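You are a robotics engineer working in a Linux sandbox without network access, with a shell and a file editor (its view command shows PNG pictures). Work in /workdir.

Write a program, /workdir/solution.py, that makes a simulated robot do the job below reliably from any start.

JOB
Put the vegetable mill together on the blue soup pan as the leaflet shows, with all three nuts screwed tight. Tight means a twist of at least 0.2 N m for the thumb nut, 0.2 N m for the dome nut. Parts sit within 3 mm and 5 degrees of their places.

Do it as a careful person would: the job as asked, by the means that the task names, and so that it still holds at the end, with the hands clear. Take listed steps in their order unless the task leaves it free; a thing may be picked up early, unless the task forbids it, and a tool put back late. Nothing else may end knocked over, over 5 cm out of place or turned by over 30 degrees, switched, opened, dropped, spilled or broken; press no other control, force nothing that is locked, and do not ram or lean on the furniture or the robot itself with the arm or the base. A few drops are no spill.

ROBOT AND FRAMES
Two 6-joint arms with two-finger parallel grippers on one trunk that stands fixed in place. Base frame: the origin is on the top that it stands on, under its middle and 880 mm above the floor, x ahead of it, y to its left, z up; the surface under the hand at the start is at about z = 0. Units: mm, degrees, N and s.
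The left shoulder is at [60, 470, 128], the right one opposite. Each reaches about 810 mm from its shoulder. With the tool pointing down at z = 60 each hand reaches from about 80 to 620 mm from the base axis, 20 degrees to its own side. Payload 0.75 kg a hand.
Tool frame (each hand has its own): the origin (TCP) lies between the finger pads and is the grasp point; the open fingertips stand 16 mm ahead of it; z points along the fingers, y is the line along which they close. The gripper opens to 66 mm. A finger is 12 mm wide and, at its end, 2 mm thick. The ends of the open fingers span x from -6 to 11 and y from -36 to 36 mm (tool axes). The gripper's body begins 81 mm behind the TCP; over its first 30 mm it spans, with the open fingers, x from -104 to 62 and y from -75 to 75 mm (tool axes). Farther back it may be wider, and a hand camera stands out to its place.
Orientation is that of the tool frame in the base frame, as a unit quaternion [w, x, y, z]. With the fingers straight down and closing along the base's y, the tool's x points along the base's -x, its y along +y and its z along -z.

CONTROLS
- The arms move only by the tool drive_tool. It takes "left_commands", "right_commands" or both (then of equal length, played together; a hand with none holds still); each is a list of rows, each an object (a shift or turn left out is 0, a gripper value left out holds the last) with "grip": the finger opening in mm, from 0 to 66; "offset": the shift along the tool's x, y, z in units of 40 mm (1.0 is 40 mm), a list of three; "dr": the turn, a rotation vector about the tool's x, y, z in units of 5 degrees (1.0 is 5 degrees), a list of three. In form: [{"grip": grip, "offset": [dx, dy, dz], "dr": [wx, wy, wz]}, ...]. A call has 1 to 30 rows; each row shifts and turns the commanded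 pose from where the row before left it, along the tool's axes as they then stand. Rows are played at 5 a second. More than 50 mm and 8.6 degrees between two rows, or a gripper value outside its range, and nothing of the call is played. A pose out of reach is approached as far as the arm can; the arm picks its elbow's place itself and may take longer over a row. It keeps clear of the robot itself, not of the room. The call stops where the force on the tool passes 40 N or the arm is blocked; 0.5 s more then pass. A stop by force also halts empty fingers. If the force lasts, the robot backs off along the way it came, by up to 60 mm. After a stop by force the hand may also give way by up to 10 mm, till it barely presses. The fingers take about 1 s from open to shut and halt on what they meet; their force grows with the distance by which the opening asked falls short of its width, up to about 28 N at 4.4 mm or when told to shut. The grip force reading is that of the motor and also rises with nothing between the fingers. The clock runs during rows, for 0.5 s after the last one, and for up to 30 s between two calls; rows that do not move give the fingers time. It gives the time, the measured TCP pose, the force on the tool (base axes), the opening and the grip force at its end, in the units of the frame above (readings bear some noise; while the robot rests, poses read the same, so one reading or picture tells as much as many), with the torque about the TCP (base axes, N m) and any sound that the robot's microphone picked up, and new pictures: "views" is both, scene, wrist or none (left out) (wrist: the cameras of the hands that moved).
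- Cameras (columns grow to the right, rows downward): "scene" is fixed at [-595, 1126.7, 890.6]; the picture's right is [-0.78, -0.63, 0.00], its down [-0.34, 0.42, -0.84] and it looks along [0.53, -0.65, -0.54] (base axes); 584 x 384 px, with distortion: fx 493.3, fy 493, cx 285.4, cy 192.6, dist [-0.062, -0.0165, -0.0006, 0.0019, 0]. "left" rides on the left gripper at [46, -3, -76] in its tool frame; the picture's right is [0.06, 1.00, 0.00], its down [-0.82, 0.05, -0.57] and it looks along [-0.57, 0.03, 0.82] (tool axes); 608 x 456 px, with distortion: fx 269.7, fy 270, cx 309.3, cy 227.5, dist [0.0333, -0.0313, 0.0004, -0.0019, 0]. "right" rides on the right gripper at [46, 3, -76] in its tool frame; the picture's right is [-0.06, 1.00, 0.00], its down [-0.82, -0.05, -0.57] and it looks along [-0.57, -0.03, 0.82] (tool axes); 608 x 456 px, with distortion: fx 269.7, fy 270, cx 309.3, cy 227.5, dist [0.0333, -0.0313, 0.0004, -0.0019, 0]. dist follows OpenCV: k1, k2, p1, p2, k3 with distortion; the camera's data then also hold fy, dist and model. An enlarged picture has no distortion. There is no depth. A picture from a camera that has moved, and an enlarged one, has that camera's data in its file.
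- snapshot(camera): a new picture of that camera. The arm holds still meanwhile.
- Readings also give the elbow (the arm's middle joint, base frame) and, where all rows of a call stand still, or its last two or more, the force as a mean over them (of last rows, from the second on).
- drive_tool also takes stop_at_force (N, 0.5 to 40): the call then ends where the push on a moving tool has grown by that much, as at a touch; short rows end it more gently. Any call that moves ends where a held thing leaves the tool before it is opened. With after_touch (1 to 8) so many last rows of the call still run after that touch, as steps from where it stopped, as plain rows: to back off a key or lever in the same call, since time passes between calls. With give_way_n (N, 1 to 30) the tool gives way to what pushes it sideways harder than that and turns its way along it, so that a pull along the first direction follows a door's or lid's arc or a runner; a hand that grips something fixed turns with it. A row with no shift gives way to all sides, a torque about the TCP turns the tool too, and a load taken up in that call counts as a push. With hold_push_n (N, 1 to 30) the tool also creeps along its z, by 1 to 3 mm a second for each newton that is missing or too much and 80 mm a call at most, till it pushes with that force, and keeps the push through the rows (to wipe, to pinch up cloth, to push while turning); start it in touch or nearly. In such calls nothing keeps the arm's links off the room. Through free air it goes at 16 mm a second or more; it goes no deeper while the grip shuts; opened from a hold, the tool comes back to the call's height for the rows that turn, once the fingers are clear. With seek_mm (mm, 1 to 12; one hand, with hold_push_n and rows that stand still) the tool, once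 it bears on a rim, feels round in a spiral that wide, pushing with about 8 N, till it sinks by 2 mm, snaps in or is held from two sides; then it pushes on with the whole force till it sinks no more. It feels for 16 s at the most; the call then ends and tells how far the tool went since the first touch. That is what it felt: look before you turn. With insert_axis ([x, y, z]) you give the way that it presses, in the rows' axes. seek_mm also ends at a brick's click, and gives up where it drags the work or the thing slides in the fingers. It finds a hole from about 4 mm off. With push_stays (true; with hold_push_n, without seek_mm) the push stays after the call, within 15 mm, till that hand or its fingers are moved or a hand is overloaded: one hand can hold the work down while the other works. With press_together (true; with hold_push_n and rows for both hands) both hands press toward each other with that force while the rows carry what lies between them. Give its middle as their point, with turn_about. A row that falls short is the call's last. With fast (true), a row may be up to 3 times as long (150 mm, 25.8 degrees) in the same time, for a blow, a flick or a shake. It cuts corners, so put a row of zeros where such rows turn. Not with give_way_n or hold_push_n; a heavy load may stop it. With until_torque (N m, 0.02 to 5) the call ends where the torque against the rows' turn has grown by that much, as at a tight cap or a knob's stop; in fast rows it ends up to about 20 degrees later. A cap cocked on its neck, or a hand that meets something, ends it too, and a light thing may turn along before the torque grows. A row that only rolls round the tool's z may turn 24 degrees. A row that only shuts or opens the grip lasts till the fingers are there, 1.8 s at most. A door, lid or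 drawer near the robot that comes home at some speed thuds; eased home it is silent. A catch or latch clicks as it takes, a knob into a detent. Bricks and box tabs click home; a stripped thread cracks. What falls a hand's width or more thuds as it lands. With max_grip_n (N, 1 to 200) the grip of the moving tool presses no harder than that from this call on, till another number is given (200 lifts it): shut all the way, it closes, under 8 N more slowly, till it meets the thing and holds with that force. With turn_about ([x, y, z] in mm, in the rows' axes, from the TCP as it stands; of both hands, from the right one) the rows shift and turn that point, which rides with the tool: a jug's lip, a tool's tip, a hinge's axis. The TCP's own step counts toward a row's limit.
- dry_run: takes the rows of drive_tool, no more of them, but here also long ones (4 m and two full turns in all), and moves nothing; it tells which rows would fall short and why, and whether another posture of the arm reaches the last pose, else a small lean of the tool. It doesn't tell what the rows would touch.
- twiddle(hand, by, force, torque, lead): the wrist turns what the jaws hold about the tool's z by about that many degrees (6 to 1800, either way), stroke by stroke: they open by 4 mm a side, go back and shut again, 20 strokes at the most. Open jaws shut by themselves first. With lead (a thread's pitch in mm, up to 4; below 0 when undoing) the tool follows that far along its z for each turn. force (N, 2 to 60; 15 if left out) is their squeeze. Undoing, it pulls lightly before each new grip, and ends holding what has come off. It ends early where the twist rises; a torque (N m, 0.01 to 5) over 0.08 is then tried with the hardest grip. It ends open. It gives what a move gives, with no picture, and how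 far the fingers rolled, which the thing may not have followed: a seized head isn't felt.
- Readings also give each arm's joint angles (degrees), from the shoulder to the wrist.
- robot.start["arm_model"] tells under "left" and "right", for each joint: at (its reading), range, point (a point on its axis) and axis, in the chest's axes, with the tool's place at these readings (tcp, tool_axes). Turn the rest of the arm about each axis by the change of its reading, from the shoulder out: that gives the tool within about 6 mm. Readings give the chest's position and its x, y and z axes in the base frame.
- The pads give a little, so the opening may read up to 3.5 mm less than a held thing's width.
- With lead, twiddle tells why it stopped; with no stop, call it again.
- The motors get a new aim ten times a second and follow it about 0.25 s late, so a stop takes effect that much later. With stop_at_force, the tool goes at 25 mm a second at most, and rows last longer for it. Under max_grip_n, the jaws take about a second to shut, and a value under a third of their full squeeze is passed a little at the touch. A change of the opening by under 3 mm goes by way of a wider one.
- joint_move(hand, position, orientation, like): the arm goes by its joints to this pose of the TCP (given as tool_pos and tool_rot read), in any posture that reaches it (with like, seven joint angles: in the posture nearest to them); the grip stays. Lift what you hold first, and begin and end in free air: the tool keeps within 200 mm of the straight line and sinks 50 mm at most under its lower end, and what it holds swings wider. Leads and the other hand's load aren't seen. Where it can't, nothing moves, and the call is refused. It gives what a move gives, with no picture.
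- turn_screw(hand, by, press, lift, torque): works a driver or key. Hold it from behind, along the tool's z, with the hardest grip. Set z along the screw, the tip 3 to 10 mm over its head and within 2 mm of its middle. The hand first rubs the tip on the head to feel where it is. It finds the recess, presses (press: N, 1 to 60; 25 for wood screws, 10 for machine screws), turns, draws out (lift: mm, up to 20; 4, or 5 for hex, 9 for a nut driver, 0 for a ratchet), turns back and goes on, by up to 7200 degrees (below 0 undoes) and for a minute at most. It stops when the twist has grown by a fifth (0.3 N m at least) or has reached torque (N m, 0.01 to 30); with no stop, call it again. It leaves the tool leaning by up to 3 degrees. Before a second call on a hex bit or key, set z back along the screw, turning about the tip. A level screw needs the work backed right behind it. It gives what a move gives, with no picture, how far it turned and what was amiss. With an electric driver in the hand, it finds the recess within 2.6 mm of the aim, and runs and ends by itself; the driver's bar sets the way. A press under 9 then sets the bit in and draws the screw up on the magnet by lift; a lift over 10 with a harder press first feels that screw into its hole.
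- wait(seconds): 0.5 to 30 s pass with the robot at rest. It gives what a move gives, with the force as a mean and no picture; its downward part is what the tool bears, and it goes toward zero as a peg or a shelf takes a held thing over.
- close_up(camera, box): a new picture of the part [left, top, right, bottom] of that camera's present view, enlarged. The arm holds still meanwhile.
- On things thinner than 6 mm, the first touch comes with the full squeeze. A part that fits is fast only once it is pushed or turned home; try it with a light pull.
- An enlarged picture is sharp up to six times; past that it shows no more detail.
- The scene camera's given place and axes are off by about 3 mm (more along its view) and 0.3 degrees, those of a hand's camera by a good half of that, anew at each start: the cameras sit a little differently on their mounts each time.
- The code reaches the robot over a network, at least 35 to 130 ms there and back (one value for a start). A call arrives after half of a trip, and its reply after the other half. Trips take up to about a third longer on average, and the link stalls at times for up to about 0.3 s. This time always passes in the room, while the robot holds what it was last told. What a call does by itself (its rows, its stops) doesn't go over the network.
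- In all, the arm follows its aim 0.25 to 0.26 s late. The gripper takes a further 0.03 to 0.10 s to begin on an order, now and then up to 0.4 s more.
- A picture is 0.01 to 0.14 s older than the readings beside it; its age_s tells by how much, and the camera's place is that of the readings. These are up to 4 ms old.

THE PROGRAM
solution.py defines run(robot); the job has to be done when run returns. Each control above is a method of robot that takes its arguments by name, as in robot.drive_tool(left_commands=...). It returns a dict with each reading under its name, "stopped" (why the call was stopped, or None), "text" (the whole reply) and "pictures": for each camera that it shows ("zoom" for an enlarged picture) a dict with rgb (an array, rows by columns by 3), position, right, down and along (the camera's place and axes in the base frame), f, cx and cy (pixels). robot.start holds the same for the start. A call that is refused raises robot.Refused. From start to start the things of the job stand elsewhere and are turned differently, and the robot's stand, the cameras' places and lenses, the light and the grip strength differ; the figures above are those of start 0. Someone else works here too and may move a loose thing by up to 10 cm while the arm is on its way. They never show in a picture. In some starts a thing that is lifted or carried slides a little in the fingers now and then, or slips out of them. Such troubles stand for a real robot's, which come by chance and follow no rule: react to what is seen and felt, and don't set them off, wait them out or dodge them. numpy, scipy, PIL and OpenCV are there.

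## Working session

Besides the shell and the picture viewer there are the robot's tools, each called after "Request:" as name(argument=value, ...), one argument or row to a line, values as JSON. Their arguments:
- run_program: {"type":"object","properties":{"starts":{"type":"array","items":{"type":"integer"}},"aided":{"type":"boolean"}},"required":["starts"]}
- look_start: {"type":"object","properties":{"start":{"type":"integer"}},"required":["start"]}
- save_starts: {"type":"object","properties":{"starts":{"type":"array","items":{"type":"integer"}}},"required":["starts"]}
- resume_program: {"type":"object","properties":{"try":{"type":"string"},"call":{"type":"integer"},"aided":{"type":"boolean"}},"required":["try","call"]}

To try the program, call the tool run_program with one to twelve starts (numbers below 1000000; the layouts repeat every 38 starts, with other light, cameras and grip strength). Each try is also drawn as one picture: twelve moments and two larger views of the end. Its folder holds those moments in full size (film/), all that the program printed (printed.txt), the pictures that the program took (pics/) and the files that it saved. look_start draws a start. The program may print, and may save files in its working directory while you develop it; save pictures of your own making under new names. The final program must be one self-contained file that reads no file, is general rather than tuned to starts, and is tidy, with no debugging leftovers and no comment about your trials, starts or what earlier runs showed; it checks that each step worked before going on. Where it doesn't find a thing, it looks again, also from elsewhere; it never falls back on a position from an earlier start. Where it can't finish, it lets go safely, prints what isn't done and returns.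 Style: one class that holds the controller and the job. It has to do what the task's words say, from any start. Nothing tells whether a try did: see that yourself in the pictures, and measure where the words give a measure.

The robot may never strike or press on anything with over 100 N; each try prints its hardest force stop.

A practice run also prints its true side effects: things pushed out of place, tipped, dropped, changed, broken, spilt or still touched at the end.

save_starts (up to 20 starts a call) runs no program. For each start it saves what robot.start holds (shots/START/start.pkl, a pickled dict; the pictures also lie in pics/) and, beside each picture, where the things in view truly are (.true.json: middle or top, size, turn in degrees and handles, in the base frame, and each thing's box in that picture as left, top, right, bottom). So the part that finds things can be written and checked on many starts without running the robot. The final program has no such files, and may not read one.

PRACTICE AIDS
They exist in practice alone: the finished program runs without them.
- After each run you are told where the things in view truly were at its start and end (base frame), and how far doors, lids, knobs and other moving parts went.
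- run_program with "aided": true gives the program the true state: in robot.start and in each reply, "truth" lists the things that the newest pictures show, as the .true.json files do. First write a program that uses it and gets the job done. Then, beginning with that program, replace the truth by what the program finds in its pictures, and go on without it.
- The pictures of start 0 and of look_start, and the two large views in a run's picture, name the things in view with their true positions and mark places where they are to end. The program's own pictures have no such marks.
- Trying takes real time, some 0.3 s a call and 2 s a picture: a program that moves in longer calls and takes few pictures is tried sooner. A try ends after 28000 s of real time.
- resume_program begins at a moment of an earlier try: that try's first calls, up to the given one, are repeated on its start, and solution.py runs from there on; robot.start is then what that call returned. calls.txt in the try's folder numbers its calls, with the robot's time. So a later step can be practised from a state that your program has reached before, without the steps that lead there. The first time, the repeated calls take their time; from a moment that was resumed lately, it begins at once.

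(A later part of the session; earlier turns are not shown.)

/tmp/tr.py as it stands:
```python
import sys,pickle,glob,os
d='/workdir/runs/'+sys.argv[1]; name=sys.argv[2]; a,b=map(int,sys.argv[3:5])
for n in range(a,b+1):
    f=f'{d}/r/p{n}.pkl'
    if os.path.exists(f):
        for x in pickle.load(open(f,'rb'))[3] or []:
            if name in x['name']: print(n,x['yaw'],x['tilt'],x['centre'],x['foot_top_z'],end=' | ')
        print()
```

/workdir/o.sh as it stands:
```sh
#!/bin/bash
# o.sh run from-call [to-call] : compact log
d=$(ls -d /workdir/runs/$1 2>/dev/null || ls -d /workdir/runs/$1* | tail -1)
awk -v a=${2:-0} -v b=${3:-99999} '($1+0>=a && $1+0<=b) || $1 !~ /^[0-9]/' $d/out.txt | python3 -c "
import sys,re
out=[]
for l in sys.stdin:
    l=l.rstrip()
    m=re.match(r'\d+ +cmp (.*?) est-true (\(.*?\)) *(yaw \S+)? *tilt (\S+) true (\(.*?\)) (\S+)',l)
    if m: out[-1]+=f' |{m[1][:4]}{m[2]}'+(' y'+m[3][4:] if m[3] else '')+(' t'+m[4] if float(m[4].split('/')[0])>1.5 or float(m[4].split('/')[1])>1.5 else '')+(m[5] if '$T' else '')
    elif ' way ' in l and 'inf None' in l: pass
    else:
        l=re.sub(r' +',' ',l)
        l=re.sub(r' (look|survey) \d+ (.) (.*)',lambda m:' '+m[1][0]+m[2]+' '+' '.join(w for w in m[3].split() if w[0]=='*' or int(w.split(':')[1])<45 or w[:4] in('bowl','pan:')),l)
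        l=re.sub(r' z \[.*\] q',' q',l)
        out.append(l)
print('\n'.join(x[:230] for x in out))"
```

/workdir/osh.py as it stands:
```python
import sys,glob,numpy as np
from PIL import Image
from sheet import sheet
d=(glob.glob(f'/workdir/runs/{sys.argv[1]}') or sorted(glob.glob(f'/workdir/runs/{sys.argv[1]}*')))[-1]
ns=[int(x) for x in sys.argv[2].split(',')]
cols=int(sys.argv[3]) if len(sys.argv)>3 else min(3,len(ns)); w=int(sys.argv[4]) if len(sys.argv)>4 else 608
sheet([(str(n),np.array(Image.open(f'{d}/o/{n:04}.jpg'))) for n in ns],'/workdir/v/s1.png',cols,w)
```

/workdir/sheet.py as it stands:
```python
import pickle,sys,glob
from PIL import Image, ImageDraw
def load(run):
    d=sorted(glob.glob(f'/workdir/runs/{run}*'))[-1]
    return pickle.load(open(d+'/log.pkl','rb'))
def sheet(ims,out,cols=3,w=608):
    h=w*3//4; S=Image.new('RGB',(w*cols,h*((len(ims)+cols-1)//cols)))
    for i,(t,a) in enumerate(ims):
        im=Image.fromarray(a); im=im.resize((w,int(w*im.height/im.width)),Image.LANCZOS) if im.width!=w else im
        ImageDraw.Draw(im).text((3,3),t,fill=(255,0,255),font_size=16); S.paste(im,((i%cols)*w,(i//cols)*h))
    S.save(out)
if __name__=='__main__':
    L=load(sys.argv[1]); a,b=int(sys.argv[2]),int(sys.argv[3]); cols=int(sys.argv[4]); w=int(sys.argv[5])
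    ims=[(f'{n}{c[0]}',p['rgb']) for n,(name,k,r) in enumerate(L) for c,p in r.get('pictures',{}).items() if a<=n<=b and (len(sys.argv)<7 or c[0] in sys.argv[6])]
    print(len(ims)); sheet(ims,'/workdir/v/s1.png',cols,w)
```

```bash
cd /workdir; cat src/d_control.py; cat harness.py
```

```text
# ---------------------------------------------------------------- the robot

# An arm's unknown errors: joint zeros, the place and tilt of its base, sag under its weight, play that changes
# as it moves, and the place and tilt of its camera.
PLAY = rad([.08, .1, .1, .15, .15, .15])
ARM_ERRORS = np.r_[[.04] * 6, [6] * 3, [.004] * 3, [.008] * 4, PLAY, [1.7] * 3, [.003] * 3]
USUAL_SAG = rad([0, .15, .5, .2])
FITS, FITS_WELL = .45, .6


class Mill:
    """The controller and the job. Whatever goes wrong in a step raises RuntimeError, and the step is tried anew."""

    def __init__(self, robot):
        self.robot, self.rng = robot, np.random.default_rng(0)
        self.things, self.lost, self.hints, self.done, self.setbacks, self.pan_home = {}, {}, {}, [], 0, None
        self.nuts = {name: SimpleNamespace(snug=False, idle=[.06], steps=0, proofs=0) for name in (*NUTS, 'dome')}
        sizes = {**{hand: len(ARM_ERRORS) for hand in SHOULDER}, **{name: 6 for name in SHAPES}}
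        self.slots = dict(zip(sizes, np.split(np.arange(sum(sizes.values())), np.cumsum(list(sizes.values())))))
        self.arms = {}
        for hand in SHOULDER:
            tool, picture = read_pose(robot.start, hand), robot.start['pictures'][hand]
            self.arms[hand] = SimpleNamespace(
                command=tool, joints=inverse(hand, tool), lag=np.zeros(6), in_step=True, parked=False, post=None,
                way_out=0, wide=66, view=view_of(picture, hand, 66), mount=inv(tool) @ camera_pose(picture))
        self.forget_all()
        self.take_readings(robot.start)

    # ------------------------------------------------------------ driving the soft joints

    def call(self, control, **arguments):
        try:
            reply = getattr(self.robot, control)(**arguments)
        except self.robot.Refused as refusal:
            raise RuntimeError(f'{control} was refused') from refusal
        if 'left_tool_pos' in reply:
            self.take_readings(reply)
        return reply

    def take_readings(self, reply):
        for hand, arm in self.arms.items():
            tool = read_pose(reply, hand)
            self.note_joints(hand, inverse(hand, tool))
            force, torque = np.array(reply[hand + '_contact_force']), np.array(reply[hand + '_torque'])
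            wrench = np.r_[force / 1000, torque - np.cross(tool[:3, 2] * HAND_LENGTH, force / 1000)]
            arm.felt_lag = np.clip(-jacobian(hand, arm.joints).T @ wrench / JOINT_STIFFNESS, -JOINT_STICTION, JOINT_STICTION)
            arm.opening, arm.push, arm.twist = reply[hand + '_opening'], force[2], -torque @ tool[:3, 2]

    def drive(self, hand, rows, **options):
        """Play rows. Tells whether the stop that was asked for came; any other stop is a trouble."""
        arm = self.arms[hand]
        for first in range(0, len(rows), 30):
            reply = self.call('drive_tool', **{hand + '_commands': rows[first:first + 30]}, **options)
            if reply['stopped'] or 'out of reach' in reply['text']:
                arm.command, arm.lag, arm.in_step = forward(hand, arm.joints), arm.felt_lag, False
                if 'torque grew' in str(reply['stopped']):
                    return True
                raise RuntimeError(reply['stopped'] or f'the {hand} hand fell short')
        return False

    def command(self, hand, path, **options):
        """Lead the commanded pose through these postures, keeping book of how far each joint trails it."""
        arm, rows = self.arms[hand], []
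        last, lag, before = inverse(hand, arm.command), arm.lag, arm.joints
        sag = last - before - lag
        for joints in np.clip(path, JOINT_MIN, JOINT_MAX):
            whole = gap(arm.command, forward(hand, joints))
            count = int(np.ceil(max(1e-6, norm(whole[:3]) / 44, deg(norm(whole[3:])) / 7.5)))
            for posture in np.linspace(last, joints, count + 1)[1:]:
                change, arm.command = gap(arm.command, forward(hand, posture)), forward(hand, posture)
                rows.append({'offset': (change[:3] / 40).tolist(), 'dr': (deg(change[3:]) / 5).tolist()})
            lag, last = np.clip(lag + joints - last, -JOINT_STICTION, JOINT_STICTION), joints
        self.drive(hand, rows, **options)
        stuck = np.clip(last - sag - arm.joints, -JOINT_STICTION, JOINT_STICTION)
        arm.lag = np.where(np.abs(arm.joints - before) > rad(.3), lag, stuck)

    def follow(self, hand, path, **options):
        """Make the joints themselves pass these postures: the command runs ahead of them by sag and stiction."""
        arm, commands = self.arms[hand], []
        lag, aim = arm.lag, arm.joints
        sag = inverse(hand, arm.command) - aim - lag
        for joints in path:
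            way = np.sign(joints - aim) * (np.abs(joints - aim) > rad(.04))
            lag = np.where(way, way * np.maximum(lag * way, .85 * JOINT_STICTION), lag)
            aim = np.where(way, joints, aim)
            commands.append(aim + sag + lag)
        arm.parked = False
        self.command(hand, commands, **options)

    def glide(self, hand, tool, pace=12, **options):
        """Go straight to a true pose of the tool."""
        start = forward(hand, self.arms[hand].joints)
        change = gap(start, within_reach(hand, self.reading_for(hand, tool)))
        count = int(max(1, np.ceil(norm(change[:3]) / pace), np.ceil(deg(norm(change[3:])) / 4)))
        path = [inverse(hand, start @ step(change * share)) for share in np.linspace(0, 1, count + 1)[1:]]
        if np.abs(np.diff([self.arms[hand].joints, *path], axis=0)).max() > 1:
            raise RuntimeError(f'the {hand} wrist would flip')
        self.follow(hand, path, **options)

    def settle(self, hand, tool, within=.7):
        """The joints stick and slip, so each move ends a little off; try again, asking a little less each time."""
        for most in within * np.linspace(1, 2.2, 7):
            now = self.tool(hand)
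            if self.arms[hand].push > 18 and now[2, 3] > tool[2, 3]:
                tool = lifted(tool, now[2, 3] - tool[2, 3] + 2)
            miss = now[:3, 3] - tool[:3, 3]
            if norm(miss[:2]) < most and abs(miss[2]) < min(2 * most, within + 1) and deg(norm(gap(now, tool)[3:])) < most:
                break
            self.glide(hand, tool)

    def relax(self, hand):
        """Take the pull off the joints, so that they do not creep on."""
        self.command(hand, [inverse(hand, self.arms[hand].command) - self.arms[hand].lag])

    def keep_post(self, hand):
        """Bring a waiting hand back if it has crept away."""
        arm = self.arms[hand]
        if arm.post is not None:
            if norm(gap(self.tool(hand), arm.post)[:3]) > 3:
                self.glide(hand, arm.post)
            self.relax(hand)

    def nudge(self, hand, shift):
        """Shift the command alone: in touch, this presses or eases."""
        joints = inverse(hand, self.arms[hand].command)
        self.command(hand, [joints + np.linalg.solve(jacobian(hand, joints), np.r_[shift, 0, 0, 0])])

    def bear_down(self, hand, force):
        """Shift the command so that the tool, held fast, presses down with that much more force."""
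        arm = self.arms[hand]
        if force:
            give = jacobian(hand, arm.joints)[2] / 1000 * force / JOINT_STIFFNESS
            self.command(hand, [inverse(hand, arm.command) - give])

    def roll(self, hand, angle, pace=22, rest=0, **options):
        """Turn the last joint alone by that many degrees; clockwise, seen from the wrist, above 0."""
        arm, count = self.arms[hand], max(1, int(np.ceil(abs(angle) / pace)))
        arm.command = arm.command @ upright(yaw=angle)
        return self.drive(hand, [{'dr': [0, 0, float(angle / count / 5)]}] * count + [{}] * rest, **options)

    def wrist_angle(self, hand):
        return deg(inverse(hand, self.arms[hand].command)[5])

    def grip(self, hand, opening):
        self.drive(hand, [{'grip': opening}, {}])

    def bring_in_step(self, hand):
        """After a stop the commanded pose is known only roughly; a move by the joints sets it anew."""
        arm = self.arms[hand]
        if not arm.in_step:
            turn = np.roll(Rotation.from_matrix(arm.command[:3, :3]).as_quat(), 1)
            self.call('joint_move', hand=hand, position=arm.command[:3, 3].tolist(), orientation=turn.tolist())
            arm.lag, arm.in_step = arm.felt_lag, True

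    # ------------------------------------------------------------ where everything is

    def note_joints(self, hand, joints):
        """A moving arm forgets its play, and a resting one creeps on toward its command."""
        arm, slots = self.arms[hand], self.slots[hand][16:22]
        way = np.abs(joints - arm.joints).sum()
        kept = np.exp(-way / .6 - min(.08, 8 * way))
        self.state[slots] *= kept
        self.covariance[slots] *= kept
        self.covariance[:, slots] *= kept
        self.covariance[slots, slots] += (1 - kept ** 2) * (PLAY * (3 if self.load(hand) == 'bowl' else 1)) ** 2
        arm.lag = np.clip(arm.lag + arm.joints - joints, -JOINT_STICTION, JOINT_STICTION)
        arm.joints, arm.levers = joints, jacobian(hand, joints)[2, 1:5]

    def tool(self, hand, joints=None, state=None):
        """The true pose of the tool at a reading of the joints."""
        arm, errors = self.arms[hand], (self.state if state is None else state)[self.slots[hand]]
        levers = arm.levers if joints is None else jacobian(hand, joints)[2, 1:5]
        joints = (arm.joints if joints is None else joints) + errors[:6] + errors[16:22]
        joints[1:5] -= errors[12:16] * levers / [500, 300, 200, 200]
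        return frame(SHOULDER[hand]) @ step(errors[6:12]) @ frame(-SHOULDER[hand]) @ forward(hand, joints)

    def reading_for(self, hand, tool):
        reading = tool
        for _ in range(5):
            reading = reading @ inv(self.tool(hand, inverse(hand, reading))) @ tool
        return reading

    def eye(self, hand, state=None):
        state = self.state if state is None else state
        return self.tool(hand, state=state) @ self.arms[hand].mount @ step(state[self.slots[hand][22:]])

    def pose(self, name, state=None):
        state = self.state if state is None else state
        if name is None:
            return np.eye(4)
        if name in SHOULDER:
            return self.tool(name, state=state)
        thing = self.things[name]
        return self.pose(thing.on, state) @ thing.pose @ step(state[self.slots[name]])

    def pose_in(self, base, name):
        return inv(self.pose(base)) @ self.pose(name)

    def bearers(self, name):
        """The thing, what it rides on, and so on."""
        return [] if name is None else [name] if name in SHOULDER else [name] + self.bearers(self.things[name].on)

    def holder(self, name):
        return self.things[name].on if name in self.things and self.things[name].on in SHOULDER else None

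    def put(self, name, on, pose, doubt):
        """Enter a thing anew, at this pose in the base frame, as riding on a part, on a hand or on nothing."""
        slots = self.slots[name]
        self.things[name] = SimpleNamespace(on=on, pose=inv(self.pose(on)) @ pose)
        self.state[slots] = self.covariance[slots] = self.covariance[:, slots] = 0
        self.loosen(name, doubt)

    def loosen(self, name, doubt):
        self.covariance[self.slots[name], self.slots[name]] += doubt ** 2

    def moved(self, name, change):
        """Note that a thing was moved by this change, given in the base frame."""
        thing = self.things[name]
        base = self.pose(thing.on)
        self.things[name] = SimpleNamespace(on=thing.on, pose=inv(base) @ change @ base @ thing.pose)

    def turned(self, name, angle, doubt, lead=0):
        """Note that a part was turned clockwise by about that angle."""
        pose = self.pose(name)
        self.moved(name, pose @ upright(z=-lead * angle / 360, yaw=-angle) @ inv(pose))
        self.loosen(name, spread(.3, .5, .5, doubt))

    def forget(self, name):
        self.lost[name], self.hints[name] = self.pose(name), self.pose(name)[:3, 3]
        self.done = [each for each in self.done if each != name]
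        del self.things[name]

    def forget_all(self):
        size = sum(map(len, self.slots.values()))
        self.state, self.covariance, self.things = np.zeros(size), np.zeros((size, size)), {}
        for hand, arm in self.arms.items():
            slots, arm.views = self.slots[hand], 0
            self.state[slots[12:16]], self.covariance[slots, slots] = USUAL_SAG, ARM_ERRORS ** 2

    def beliefs(self):
        return self.state.copy(), self.covariance.copy(), dict(self.things)

    def believe(self, beliefs):
        self.state, self.covariance, self.things = map(copy.copy, beliefs)

    def sighting(self, hand, name):
        """The thing's pose in the camera's axes, and how that changes with the filter's state."""
        def seen(state):
            return inv(self.eye(hand, state)) @ self.pose(name, state)
        pose, slopes = seen(self.state), np.zeros((6, len(self.state)))
        for slot in np.unique(np.concatenate([self.slots[each] for each in self.bearers(name) + [hand]])):
            change = inv(pose) @ seen(self.state + 1e-5 * (np.arange(len(self.state)) == slot))
            slopes[:, slot] = 1e5 * np.r_[change[:3, 3], change[2, 1], change[0, 2], change[1, 0]]
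        return pose, slopes

    def learn(self, slopes, information, vector):
        shared = self.covariance @ slopes.T
        gain = shared @ inv(np.eye(6) + information @ slopes @ shared)
        self.state = self.state + gain @ vector
        covariance = self.covariance - gain @ information @ shared.T
        self.covariance = (covariance + covariance.T) / 2

import os,pickle,sys,time,traceback
from PIL import Image
NAMES={'vegetable mill leaflet':'leaflet','enamel soup pan':'pan','sieve disc':'disc','cross bar':'bar','mill parts board':'board','mill bowl':'bowl','mill paddle':'paddle','thumb nut':'nut','dome nut':'dome','mill spring':'spring','mill crank':'crank'}
def truth_pose(x):
    R=rz(rad(x['yaw'])); p=np.array([*x['centre'][:2],x['foot_top_z'][0]]); n=NAMES[x['name']]
    p=p+R@{'bowl':[0,43.5,0],'crank':[-33.3,0,0],'leaflet':[0,-96,0]}.get(n,[0,0,0])
    return frame(p,R@rz(np.pi/2) if n=='board' else R)
def F(v,d=1): return '('+' '.join(f'{x:.{d}f}' for x in np.ravel(v))+')'
def G6(g): return F(np.r_[g[:3],deg(g[3:])])
class Stop(Exception): pass
class Dev(Mill):
    def __init__(s,robot):
        s.n=0; s.base=0; s.first=0; s.truth=[]; s.out=open('out.txt','w'); os.makedirs('o',exist_ok=True); os.makedirs('ck',exist_ok=True); os.makedirs('r',exist_ok=True); s.t0=time.process_time(); s.bad=[]; s.clock=0
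        if OPT.get('ck'):
            s.__dict__.update(pickle.load(open('/workdir/'+OPT['ck'],'rb'))); s.robot=robot
            for a in s.arms.values(): a.view.rgb=a.view.smooth=None; a.__dict__.setdefault('post',None)
            s.take_readings(robot.start)
        else: Mill.__init__(s,robot)
    def say(s,*a): print(s.n,*a,file=s.out,flush=True)
    def mark(s,folder='ck'):
        d={k:v for k,v in s.__dict__.items() if k not in('robot','out','t0','bad','views')}
        d['arms']={h:SimpleNamespace(**{**vars(a),'view':SimpleNamespace(**{**vars(a.view),'rgb':None,'smooth':None,'fields':{},'colours':None})}) for h,a in s.arms.items()}
        pickle.dump(d,open(f'{folder}/{s.n}.pkl','wb'))
    def steps(s): return Mill.steps(s)[s.first:OPT.get('last',99)]
    def attempt(s,action,*args):
        names=[x[1:] for x in Mill.steps(s)]
        if (action,*args) in names: s.first=names.index((action,*args))
        elif OPT.get('stay'): return
        def logged(*a):
            s.mark(); s.say('STEP',action.__name__,*a,'try',s.setbacks,'clock',round(s.clock),'cpu',round(time.process_time()-s.t0))
            try: action(*a)
            except RuntimeError as e:
                s.say('TROUBLE',e,'@',[f.name for f in traceback.extract_tb(e.__traceback__)][1:]); s.bad.append(str(e))
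                if len(s.bad)>OPT.get('bad',99): raise Stop
                raise
        return Mill.attempt(s,logged,*args)
    def call(s,control,**k):
        try: r=Mill.call(s,control,**k)
        except RuntimeError as e: s.say('REFUSED',control,e.__cause__); raise
        s.n+=1; s.clock=r.get('clock',s.clock)
        if r.get('pictures'): pickle.dump((control,k,{c:{**p,'rgb':cv2.imencode('.png',p['rgb'],[cv2.IMWRITE_PNG_COMPRESSION,1])[1]} for c,p in r['pictures'].items()},r.get('truth')),open(f'r/p{s.n}.pkl','wb'))
        if 'truth' in r and r.get('pictures'): s.truth=r['truth']
        s.newest=r.get('truth')
        extra=[l for l in r.get('text','').split('\n') if l and not l.startswith(('left_','right_','chest','clock')) and 'picture' not in l]
        if control in('drive_tool','joint_move') and (r.get('stopped') or any(w in l for l in extra for w in('sound','hear','reach','crack','thud'))): s.say('  TEXT',' | '.join(extra)[:260])
        for h in SHOULDER:
            if h+'_contact_force' in r: s.__dict__['f_'+h]=np.array(r[h+'_contact_force'])
        return r
    def picture(s,hand,at=None,times=3):
        v=Mill.picture(s,hand,at,times); v.n=s.n; s.views=getattr(s,'views',[])+[v]; return v
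    def flush(s,tag,names=()):
        for v in s.__dict__.pop('views',[]):
            im=np.clip(v.rgb,0,255).astype('u1').copy()
            for m in s.things:
                if m in s.covered() and m not in names: continue
                P=inv(s.eye(v.hand))@s.pose(m); X=s.outline(v,m)(P)
                for u in pixels(v,carry(P,X[:,:3])).round().astype(int): im[u[1],u[0]]=(0,255,0) if v.fits.get(m,0)>=FITS else (255,0,255)
            Image.fromarray(im).save(f'o/{v.n:04}.jpg',quality=92,subsampling=0)
            s.say(' ',tag,v.n,v.hand[0],' '.join(f"{'*'*(m in names)}{m.replace(' ','')[:4]}:{q*100:.0f}" for m,q in v.fits.items()))
        for m in names:
            if m in s.things: s.cmp(m)
    def true(s,m):
        T=[(norm(truth_pose(x)[:3,3]-s.pose(m)[:3,3]),truth_pose(x),x) for x in s.truth if NAMES.get(x['name'])==m.rstrip(' 12')]
        return min(T,key=lambda t:t[0])[1:] if T else (None,None)
    def cmp(s,m):
        O,x=s.true(m)
        if O is not None:
            E=s.pose(m); s.say('     cmp',m,'est-true',F(E[:3,3]-O[:3,3]),'yaw %.0f'%wrapped(yaw_of(E)-yaw_of(O),180)*(len(LOOKS[m].yaws)>1),'tilt %.1f/%s'%(deg(np.arccos(min(1,E[2,2]))),x['tilt']),'true',F(O[:3,3],0),x['yaw'])
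    def look(s,hand,*names,closely=None):
        s.job=('look',(hand,*names),dict(closely=closely)); s.mark('r'); r=Mill.look(s,hand,*names,closely=closely); s.flush('look',names); return r
    def survey(s,hand,*old):
        s.job=('survey',(hand,),{}); s.mark('r'); had=set(s.things); Mill.survey(s,hand); s.flush('survey',[m for m in s.things if m not in had])
    def command(s,hand,path,**k):
        a=s.arms[hand]; rec=[hand,s.n,inverse(hand,a.command),a.joints.copy(),a.lag.copy(),np.array(path),s.load(hand),s.clock]
        Mill.command(s,hand,path,**k); pickle.dump(rec+[a.joints.copy(),a.felt_lag.copy(),s.clock],open('cmd.pkl','ab'))
    def keep_post(s,hand):
        a=s.arms[hand]
        if a.post is not None: o=s.off(hand,a.post); Mill.keep_post(s,hand); s.say('  post',o,s.off(hand,a.post))
    def route(s,hand,goal):
        t=time.process_time(); p=Mill.route(s,hand,goal); s.say('  route',hand[0],F(goal[:3,3],0),'z',[int(forward(hand,q)[2,3]) for q in p],'q',F(deg(p[-1]),0),'%.1fs'%(time.process_time()-t)); return p
    def best_way(s,name,*a,**k):
        b=Mill.best_way(s,name,*a,**k); s.say('  way',name,'%.1f'%b[0],b[1],*([F(b[2][:3,3],0),'lean %.0f'%deg(np.arccos(min(1,-b[2][2,2]))),F(b[3][:3,3],0)] if b[1] else [])); return b
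    def off(s,hand,T):
        A=s.tool(hand); return G6(np.r_[A[:3,3]-T[:3,3],Rotation.from_matrix(A[:3,:3]@T[:3,:3].T).as_rotvec()])
    def settle(s,hand,tool,within=.7):
        n=s.n; Mill.settle(s,hand,tool,within); s.say('  settle',s.n-n,s.off(hand,tool))
    def close_on(s,hand,name,width):
        try: Mill.close_on(s,hand,name,width)
        finally: s.say('  closed',name,s.arms[hand].opening)
    def pick(s,hand,name,grasp):
        t=Mill.pick(s,hand,name,grasp); s.say('  INHAND',name,G6(gap(inv(grasp)@t,s.pose_in(hand,name)))); return t
    def sink(s,hand,goal):
        s.trace=[]; Mill.sink(s,hand,goal); s.say('  SINK',s.off(hand,goal),' '.join('%.1f/%.0f'%(z-goal[2,3],f) for z,f in s.trace[-9:])); s.trace=None
    def glide(s,hand,tool,*a,**k):
        Mill.glide(s,hand,tool,*a,**k)
        if getattr(s,'trace',None) is not None: s.trace.append((s.tool(hand)[2,3],s.__dict__['f_'+hand][2]))
    def seated(s,name):
        r=Mill.seated(s,name); g=s.off_seat(name)[1]
        if norm(g[:3])<60: s.say('  seated',name,r,G6(g))
        return r
    def roll(s,hand,angle,*a,**k):
        r=Mill.roll(s,hand,angle,*a,**k)
        if angle>-20: s.say('  roll %.0f'%angle,'stop'*r,'q %.0f'%deg(s.arms[hand].joints[5]),s.nut_truth(hand),'twist %.2f'%s.arms[hand].twist)
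        return r
    def nut_truth(s,hand):
        L=getattr(s,'newest',None) or []; T={NAMES.get(x['name']):x for x in L}; at=s.tool(hand)[:3,3]
        N=[x for x in L if 'nut' in x['name'] and norm(x['centre'][:2]-at[:2])<15]; base='paddle' if N and 'dome' in N[0]['name'] else 'bowl'
        tail='Fz%.0f op%.1f'%(s.__dict__['f_'+hand][2],s.arms[hand].opening)
        if not N or base not in T: return '- '+tail
        return 'rel%d/z%d/y%d%s '%(wrapped(N[0]['yaw']-T[base]['yaw']),N[0]['foot_top_z'][0],T[base]['yaw'],'/o%d'%wrapped(T['crank']['yaw']-T[base]['yaw'],90) if base=='paddle' and 'crank' in T else '')+tail
    def slide(s,name,goal,*a):
        s.say('  SLIDE',name,G6(gap(goal,s.pose_in(s.things[name].on,name)))); Mill.slide(s,name,goal,*a); s.say('  SLID',name,G6(gap(goal,s.pose_in(s.things[name].on,name))))
def run(robot):
    m=Dev(robot)
    try: exec(open('/workdir/'+OPT['xp']).read(),{**globals(),'m':m}) if OPT.get('xp') else m.work()
    except Stop: pass
    except Exception: m.say(traceback.format_exc()); print(traceback.format_exc()[-400:])
    m.say('END clock',round(m.clock),'cpu',round(time.process_time()-m.t0),*[f'\n   {n} {G6(m.off_seat(n)[1])}' for n in m.done if n in m.things])
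```

```bash
cd /workdir; (timeout 280 python3 rp.py 049_start151 184,191,197,200 2>&1 | tail -30) ; cat rp.py | head -60
```

```text
184   survey 184 r disc:20 pan:76 bowl:94 bar:85 boar:73 leaf:63 cran:82 spri:78 nut1:78 nut2:84 padd:0
None
191   survey 191 l pan:71 bowl:71 padd:0
None
197   survey 197 l disc:31 pan:80 bowl:94 boar:73 dome:76 padd:28
None
200   survey 200 l disc:29 pan:79 bowl:93 padd:38
None
"""offline replay of one look: m=load(run,n) ; m.again()"""
import os; os.environ['OMP_NUM_THREADS']='1'
import sys,glob,pickle,build
exec(build.source()); OPT={}
exec(open('/workdir/harness.py').read()); cv2.setNumThreads(1)
class Replay:
    class Refused(Exception): pass
    def __init__(s,d,n): s.d,s.n=d,n
    def get(s,n):
        f=f'{s.d}/r/p{n}.pkl'
        if not os.path.exists(f): return None
        c,k,P,t=pickle.load(open(f,'rb')); return c,k,{'pictures':{c:{**p,'rgb':cv2.imdecode(p['rgb'],1)} for c,p in P.items()},**({'truth':t} if t else {})}
    def snapshot(s,camera): s.now=s.get(s.n)[2]; return s.now
    def close_up(s,camera,box):
        n=s.n+1
        while (g:=s.get(n)) and g[0]=='close_up':
            if np.abs(np.array(g[1]['box'])-box).max()<20: return g[2]
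            n+=1
        p=s.now['pictures'][camera]; v=view_of(p,camera,66); k=608/(box[2]-box[0]); K=np.r_[np.c_[np.diag(v.focal),v.centre],[[0,0,1]]]
        c=(v.centre-box[:2]+.5)*k-.5; N=np.array([[p['f']*k,0,c[0]],[0,p['f']*k,c[1]],[0,0,1]])
        m=cv2.initUndistortRectifyMap(K,np.array(v.lens,float),None,N,(608,456),cv2.CV_32FC1)
        q={x:p[x] for x in('position','right','down','along')}; q.update(rgb=cv2.remap(p['rgb'],*m,cv2.INTER_CUBIC),f=p['f']*k,cx=c[0],cy=c[1]); return {'pictures':{'zoom':q}}
def rundir(run): return f'/workdir/runs/{run}' if os.path.isdir(f'/workdir/runs/{run}') else sorted(glob.glob(f'/workdir/runs/{run}*'))[-1]
def marks(run): return sorted(int(os.path.basename(f)[:-4])+1 for f in glob.glob(rundir(run)+'/r/[0-9]*.pkl'))
def load(run,n,cls=None):
    d=rundir(run); cls=cls or Dev; m=cls.__new__(cls); m.__dict__.update(pickle.load(open(f'{d}/r/{n-1}.pkl','rb')))
    os.makedirs('/tmp/rp/o',exist_ok=True); os.makedirs('/tmp/rp/r',exist_ok=True); os.chdir('/tmp/rp'); m.robot=Replay(d,n); m.out=sys.stdout; m.bad=[]; m.t0=0
    m.again=lambda: getattr(m,m.job[0])(*m.job[1],**m.job[2]); m.mark=lambda *a:None
    return m
class Loud(Dev):
    def fit(s,view,name,least=10):
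        P,J=s.sighting(view.hand,name); sd=np.sqrt(np.diag(J@s.covariance@J.T)); q=Dev.fit(s,view,name,least)
        print('      fit',name,'%.2f'%q,'sd',G6(sd),'moved',G6(gap(P,s.sighting(view.hand,name)[0]))); return q
    def agreement(s,view,name):
        a=Dev.agreement(s,view,name); print('      agree',name,'%.2f'%a); return a
if __name__=='__main__':
    for n in sys.argv[2].split(','):
        print(load(sys.argv[1],int(n),Loud if len(sys.argv)>3 else Dev).again())
```

```bash
cd /workdir; T=1 ./o.sh 049_start151 160 215 | cut -c1-200 | head -70; /tmp/tr.py 049_start151 paddle 160 215 2>&1 | head -20
```

```text
160 SINK (0.1 0.3 -0.4 -0.1 0.2 0.1) 14.5/1 13.6/0 10.9/1 9.8/4 7.3/2 4.4/3 1.9/3 -0.4/5
161 ll *padd:81 bowl:87 |padd(-1.0 2.4 0.1) y0(348 151 80)
165 ll bowl:102 *padd:83 |padd(-1.4 2.8 -0.1) y1(348 151 81)
165 seated paddle True (1.0 0.0 -0.1 -0.0 0.1 0.3)
165 way paddle 0.2 left (0 0 70) lean 0 (347 153 81)
166 route l (347 154 201) q (-49 13 77 1 88 71) 0.0s
168 ll bowl:85 *padd:79 leaf:9 |padd(-0.9 2.1 -0.2) y1(348 151 81)
170 ll bowl:79 *padd:78 leaf:8 |padd(-0.8 2.0 -0.3) y1(348 151 81)
172 ll bowl:82 *padd:78 |padd(-0.8 1.9 -0.5) y1(348 151 81)
174 settle 1 (-0.7 -0.3 0.1 0.0 0.0 -0.2)
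176 closed paddle 10.1
178 ll bowl:84 *padd:83 |padd(-0.3 1.8 -0.1) y1(348 152 123)
178 INHAND paddle (-0.3 0.6 -0.6 0.2 0.1 0.3)
178 route l (347 152 236) q (-49 14 70 1 95 -64) 0.0s
179 TEXT left joints allow a turn about the tool's z of: [140.0, -200.0] | head pan, tilt: [16.7, 62.9] | stopped in row 8 (left hand): the held thing left the tool; the commanded pose is now the meas
179 TROUBLE stopped in row 8 (left hand): the held thing left the tool; the commanded pose is now the measured one @ ['fit_paddle', 'move', 'place', 'travel', 'follow', 'command', 'command', 'drive']
180 STEP fit_paddle try 1 clock 206 cpu 32
181 route l (180 400 326) q (-31 -37 103 2 113 -28) 0.0s
182 route r (203 -197 270) q (64 -0 85 -2 111 -12) 0.0s
184 sr disc:20 pan:76 bowl:94 padd:0
185 route r (238 -184 256) q (65 -0 87 -12 101 -60) 0.0s
187 sr padd:0
188 route r (180 -400 326) q (30 -38 105 1 114 30) 0.0s
189 route l (305 476 301) q (2 -18 94 -0 105 151) 0.0s
191 sl pan:71 bowl:71 padd:0
192 route l (357 474 268) q (-8 -21 106 13 80 144) 0.0s
194 sl padd:0
195 route l (118 207 267) q (-68 -11 96 -14 104 -54) 0.0s
197 sl disc:31 pan:80 bowl:94 padd:29
198 route l (262 330 281) q (-26 -19 100 -10 101 -71) 0.0s
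200 sl disc:29 pan:79 bowl:93 padd:37
201 route l (95 22 265) q (-79 21 56 -17 104 -83) 0.0s
203 sl disc:25 pan:82 bowl:84 padd:18
204 route l (408 448 272) q (-3 -9 92 -2 85 -160) 0.0s
207 sl pan:68 bowl:81 padd:0
208 route l (180 400 326) q (-32 -37 103 2 113 -29) 0.0s
209 route r (320 -214 244) q (49 11 76 -9 110 -34) 0.0s
211 sr pan:72 bowl:95 padd:0
212 route r (212 -359 251) q (48 -29 115 -10 102 -57) 0.0s
214 sr pan:67 leaf:11 padd:0
215 route r (380 -101 251) q (53 17 65 -11 87 -135) 0.0s
 bowl (1.9 -1.2 0.1 0.1 -0.0 0.3)
 disc (0.9 0.9 -0.2 0.2 0.0 -0.0)
bash: line 354: /tmp/tr.py: Permission denied
```

```bash
cd /workdir; timeout 280 python3 rp.py 049_start151 197 v 2>&1 | grep -v "fit \(disc\|pan\|bowl\|board\)" | tail -50; python3 osh.py 049_start151 184,191,197,200
```

```text
      fit dome 0.76 sd (1.2 0.9 1.5 0.3 0.3 1.7) moved (1.0 -0.6 0.8 -0.1 -0.1 0.1)
      fit paddle 0.35 sd (5.2 5.1 1.7 3.0 3.0 9.0) moved (0.0 0.0 0.0 0.0 0.0 0.0)
      fit paddle 0.36 sd (5.3 5.0 1.7 3.0 3.0 9.0) moved (0.0 0.0 0.0 0.0 0.0 0.0)
      fit paddle 0.41 sd (5.4 5.0 1.7 3.0 3.0 9.0) moved (0.0 0.0 0.0 0.0 0.0 0.0)
      fit paddle 0.35 sd (5.4 5.0 1.7 3.0 3.0 9.0) moved (0.0 0.0 0.0 0.0 0.0 0.0)
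      fit paddle 0.37 sd (5.3 5.0 1.7 3.0 3.0 9.0) moved (0.0 0.0 0.0 0.0 0.0 0.0)
      fit paddle 0.38 sd (5.3 5.1 1.7 3.0 3.0 9.0) moved (0.0 0.0 0.0 0.0 0.0 0.0)
      fit paddle 0.39 sd (5.1 5.2 1.7 3.0 3.0 9.0) moved (0.0 0.0 0.0 0.0 0.0 0.0)
      fit paddle 0.44 sd (5.0 5.3 1.7 3.0 3.0 9.0) moved (0.0 0.0 0.0 0.0 0.0 0.0)
      fit paddle 0.41 sd (5.0 5.4 1.7 3.0 3.0 9.0) moved (0.0 0.0 0.0 0.0 0.0 0.0)
      fit paddle 0.41 sd (5.0 5.4 1.7 3.0 3.0 9.0) moved (0.0 0.0 0.0 0.0 0.0 0.0)
      fit paddle 0.37 sd (5.0 5.3 1.7 3.0 3.0 9.0) moved (0.0 0.0 0.0 0.0 0.0 0.0)
      fit paddle 0.37 sd (5.1 5.3 1.7 3.0 3.0 9.0) moved (0.0 0.0 0.0 0.0 0.0 0.0)
      fit paddle 0.32 sd (5.2 5.1 1.7 3.0 3.0 9.0) moved (0.0 0.0 0.0 0.0 0.0 0.0)
      fit paddle 0.29 sd (5.3 5.0 1.7 3.0 3.0 9.0) moved (0.0 0.0 0.0 0.0 0.0 0.0)
      fit paddle 0.28 sd (5.4 5.0 1.7 3.0 3.0 9.0) moved (0.0 0.0 0.0 0.0 0.0 0.0)
      fit paddle 0.28 sd (5.4 5.0 1.7 3.0 3.0 9.0) moved (0.0 0.0 0.0 0.0 0.0 0.0)
      fit paddle 0.27 sd (5.3 5.0 1.7 3.0 3.0 9.0) moved (0.0 0.0 0.0 0.0 0.0 0.0)
      fit paddle 0.32 sd (5.3 5.1 1.7 3.0 3.0 9.0) moved (0.0 0.0 0.0 0.0 0.0 0.0)
      fit paddle 0.34 sd (5.1 5.2 1.7 3.0 3.0 9.0) moved (0.0 0.0 0.0 0.0 0.0 0.0)
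      fit paddle 0.32 sd (5.0 5.3 1.7 3.0 3.0 9.0) moved (0.0 0.0 0.0 0.0 0.0 0.0)
      fit paddle 0.25 sd (5.0 5.4 1.7 3.0 3.0 9.0) moved (0.0 0.0 0.0 0.0 0.0 0.0)
      fit paddle 0.29 sd (5.0 5.4 1.7 3.0 3.0 9.0) moved (0.0 0.0 0.0 0.0 0.0 0.0)
      fit paddle 0.28 sd (5.0 5.3 1.7 3.0 3.0 9.0) moved (0.0 0.0 0.0 0.0 0.0 0.0)
      fit paddle 0.31 sd (5.1 5.3 1.7 3.0 3.0 9.0) moved (0.0 0.0 0.0 0.0 0.0 0.0)
      fit paddle 0.34 sd (5.2 5.1 1.6 3.0 3.0 5.0) moved (0.0 0.0 0.0 0.0 0.0 0.0)
      fit paddle 0.23 sd (5.3 6.0 3.1 5.0 5.0 6.8) moved (0.0 0.0 0.0 0.0 0.0 0.0)
      agree paddle 0.17
      fit paddle 0.19 sd (5.6 5.4 3.1 5.0 5.0 6.8) moved (0.0 0.0 0.0 0.0 0.0 0.0)
      agree paddle 0.25
      fit paddle 0.19 sd (5.8 5.2 3.1 5.0 5.0 6.8) moved (0.0 0.0 0.0 0.0 0.0 0.0)
      agree paddle 0.21
      fit paddle 0.28 sd (5.5 5.4 2.1 3.0 3.0 5.0) moved (0.0 0.0 0.0 0.0 0.0 0.0)
197   survey 197 l disc:31 pan:80 bowl:94 boar:73 dome:76 padd:28
None
```

View /workdir/v/s1.png

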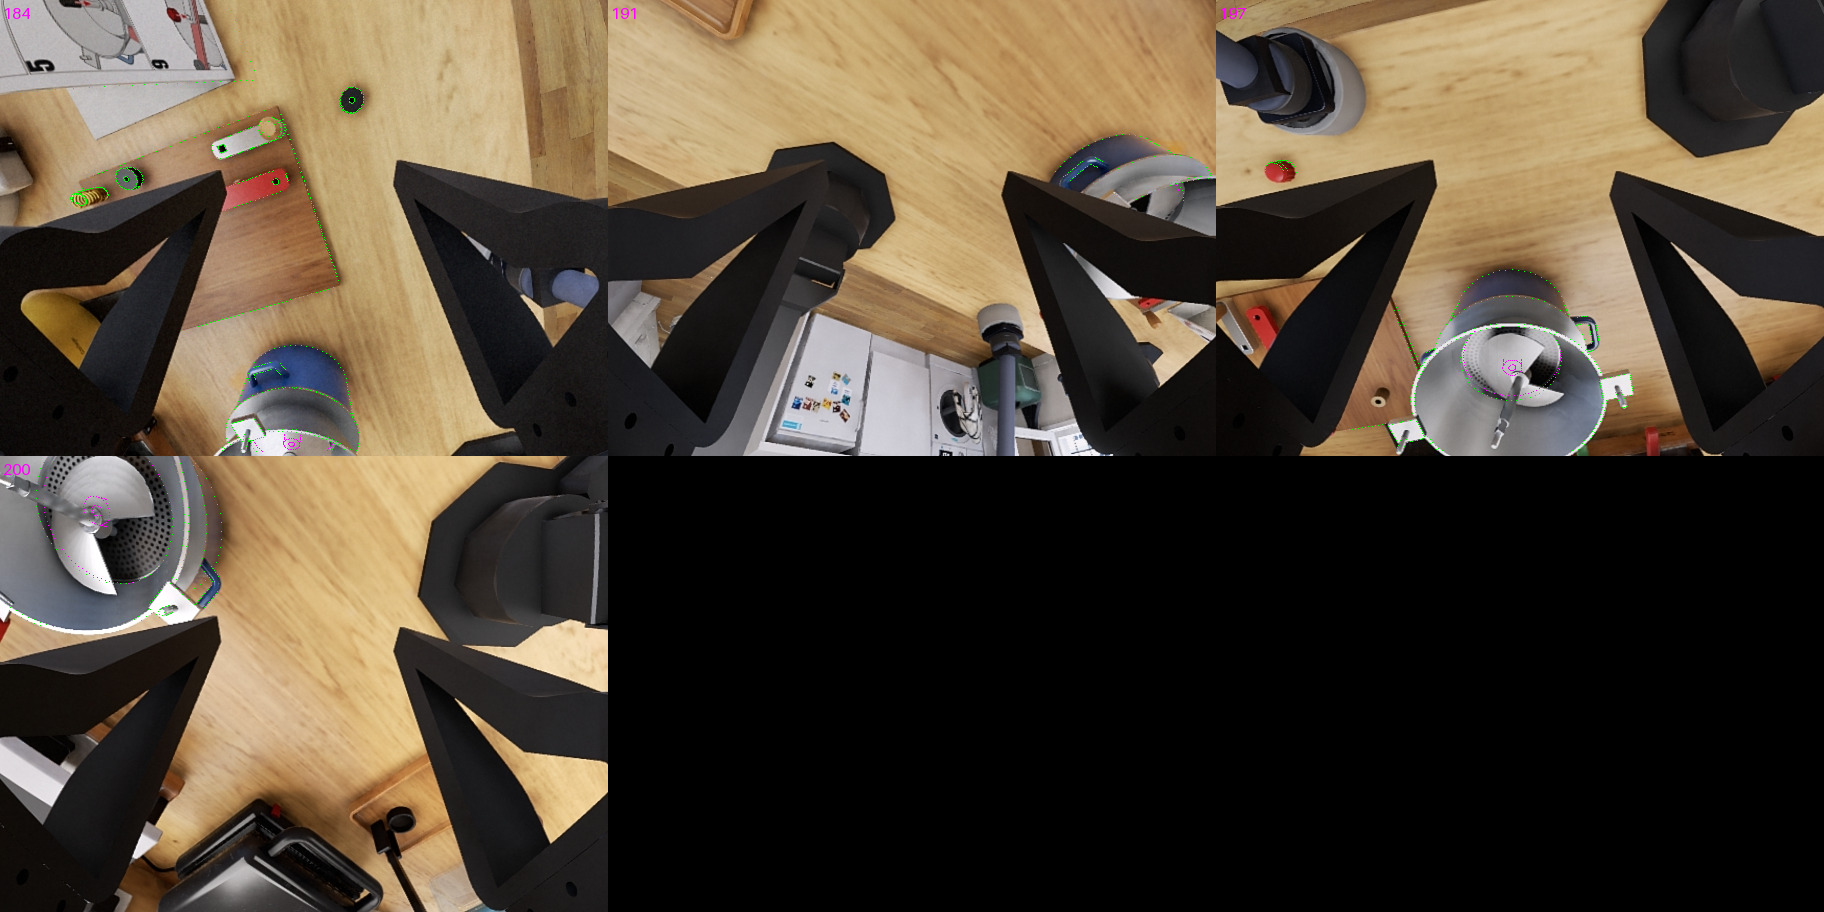

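```bash
cd /workdir; python3 /tmp/tr.py 049_start151 paddle 160 215 2>&1 | head -20
```

```text
161 123.0 1 [348.0, 151.0, 131.0] [80.0, 182.0] | 
165 123.0 0 [348.0, 151.0, 131.0] [81.0, 181.0] | 
168 123.0 0 [348.0, 151.0, 131.0] [81.0, 181.0] | 
170 123.0 0 [348.0, 151.0, 131.0] [81.0, 181.0] | 
172 123.0 0 [348.0, 151.0, 131.0] [81.0, 181.0] | 
178 123.0 1 [348.0, 152.0, 174.0] [123.0, 225.0] | 
184 140.0 18 [350.0, 150.0, 132.0] [62.0, 203.0] | 
187 140.0 18 [350.0, 150.0, 132.0] [62.0, 203.0] | 
191 140.0 18 [350.0, 150.0, 132.0] [62.0, 203.0] | 
194 140.0 18 [350.0, 150.0, 132.0] [62.0, 203.0] | 
197 140.0 18 [350.0, 150.0, 132.0] [62.0, 203.0] | 
200 140.0 18 [350.0, 150.0, 132.0] [62.0, 203.0] | 
203 140.0 18 [350.0, 150.0, 132.0] [62.0, 203.0] | 
207 140.0 18 [350.0, 150.0, 132.0] [62.0, 203.0] | 
211 140.0 18 [350.0, 150.0, 132.0] [62.0, 203.0] | 
214 140.0 18 [350.0, 150.0, 132.0] [62.0, 203.0] | 
```

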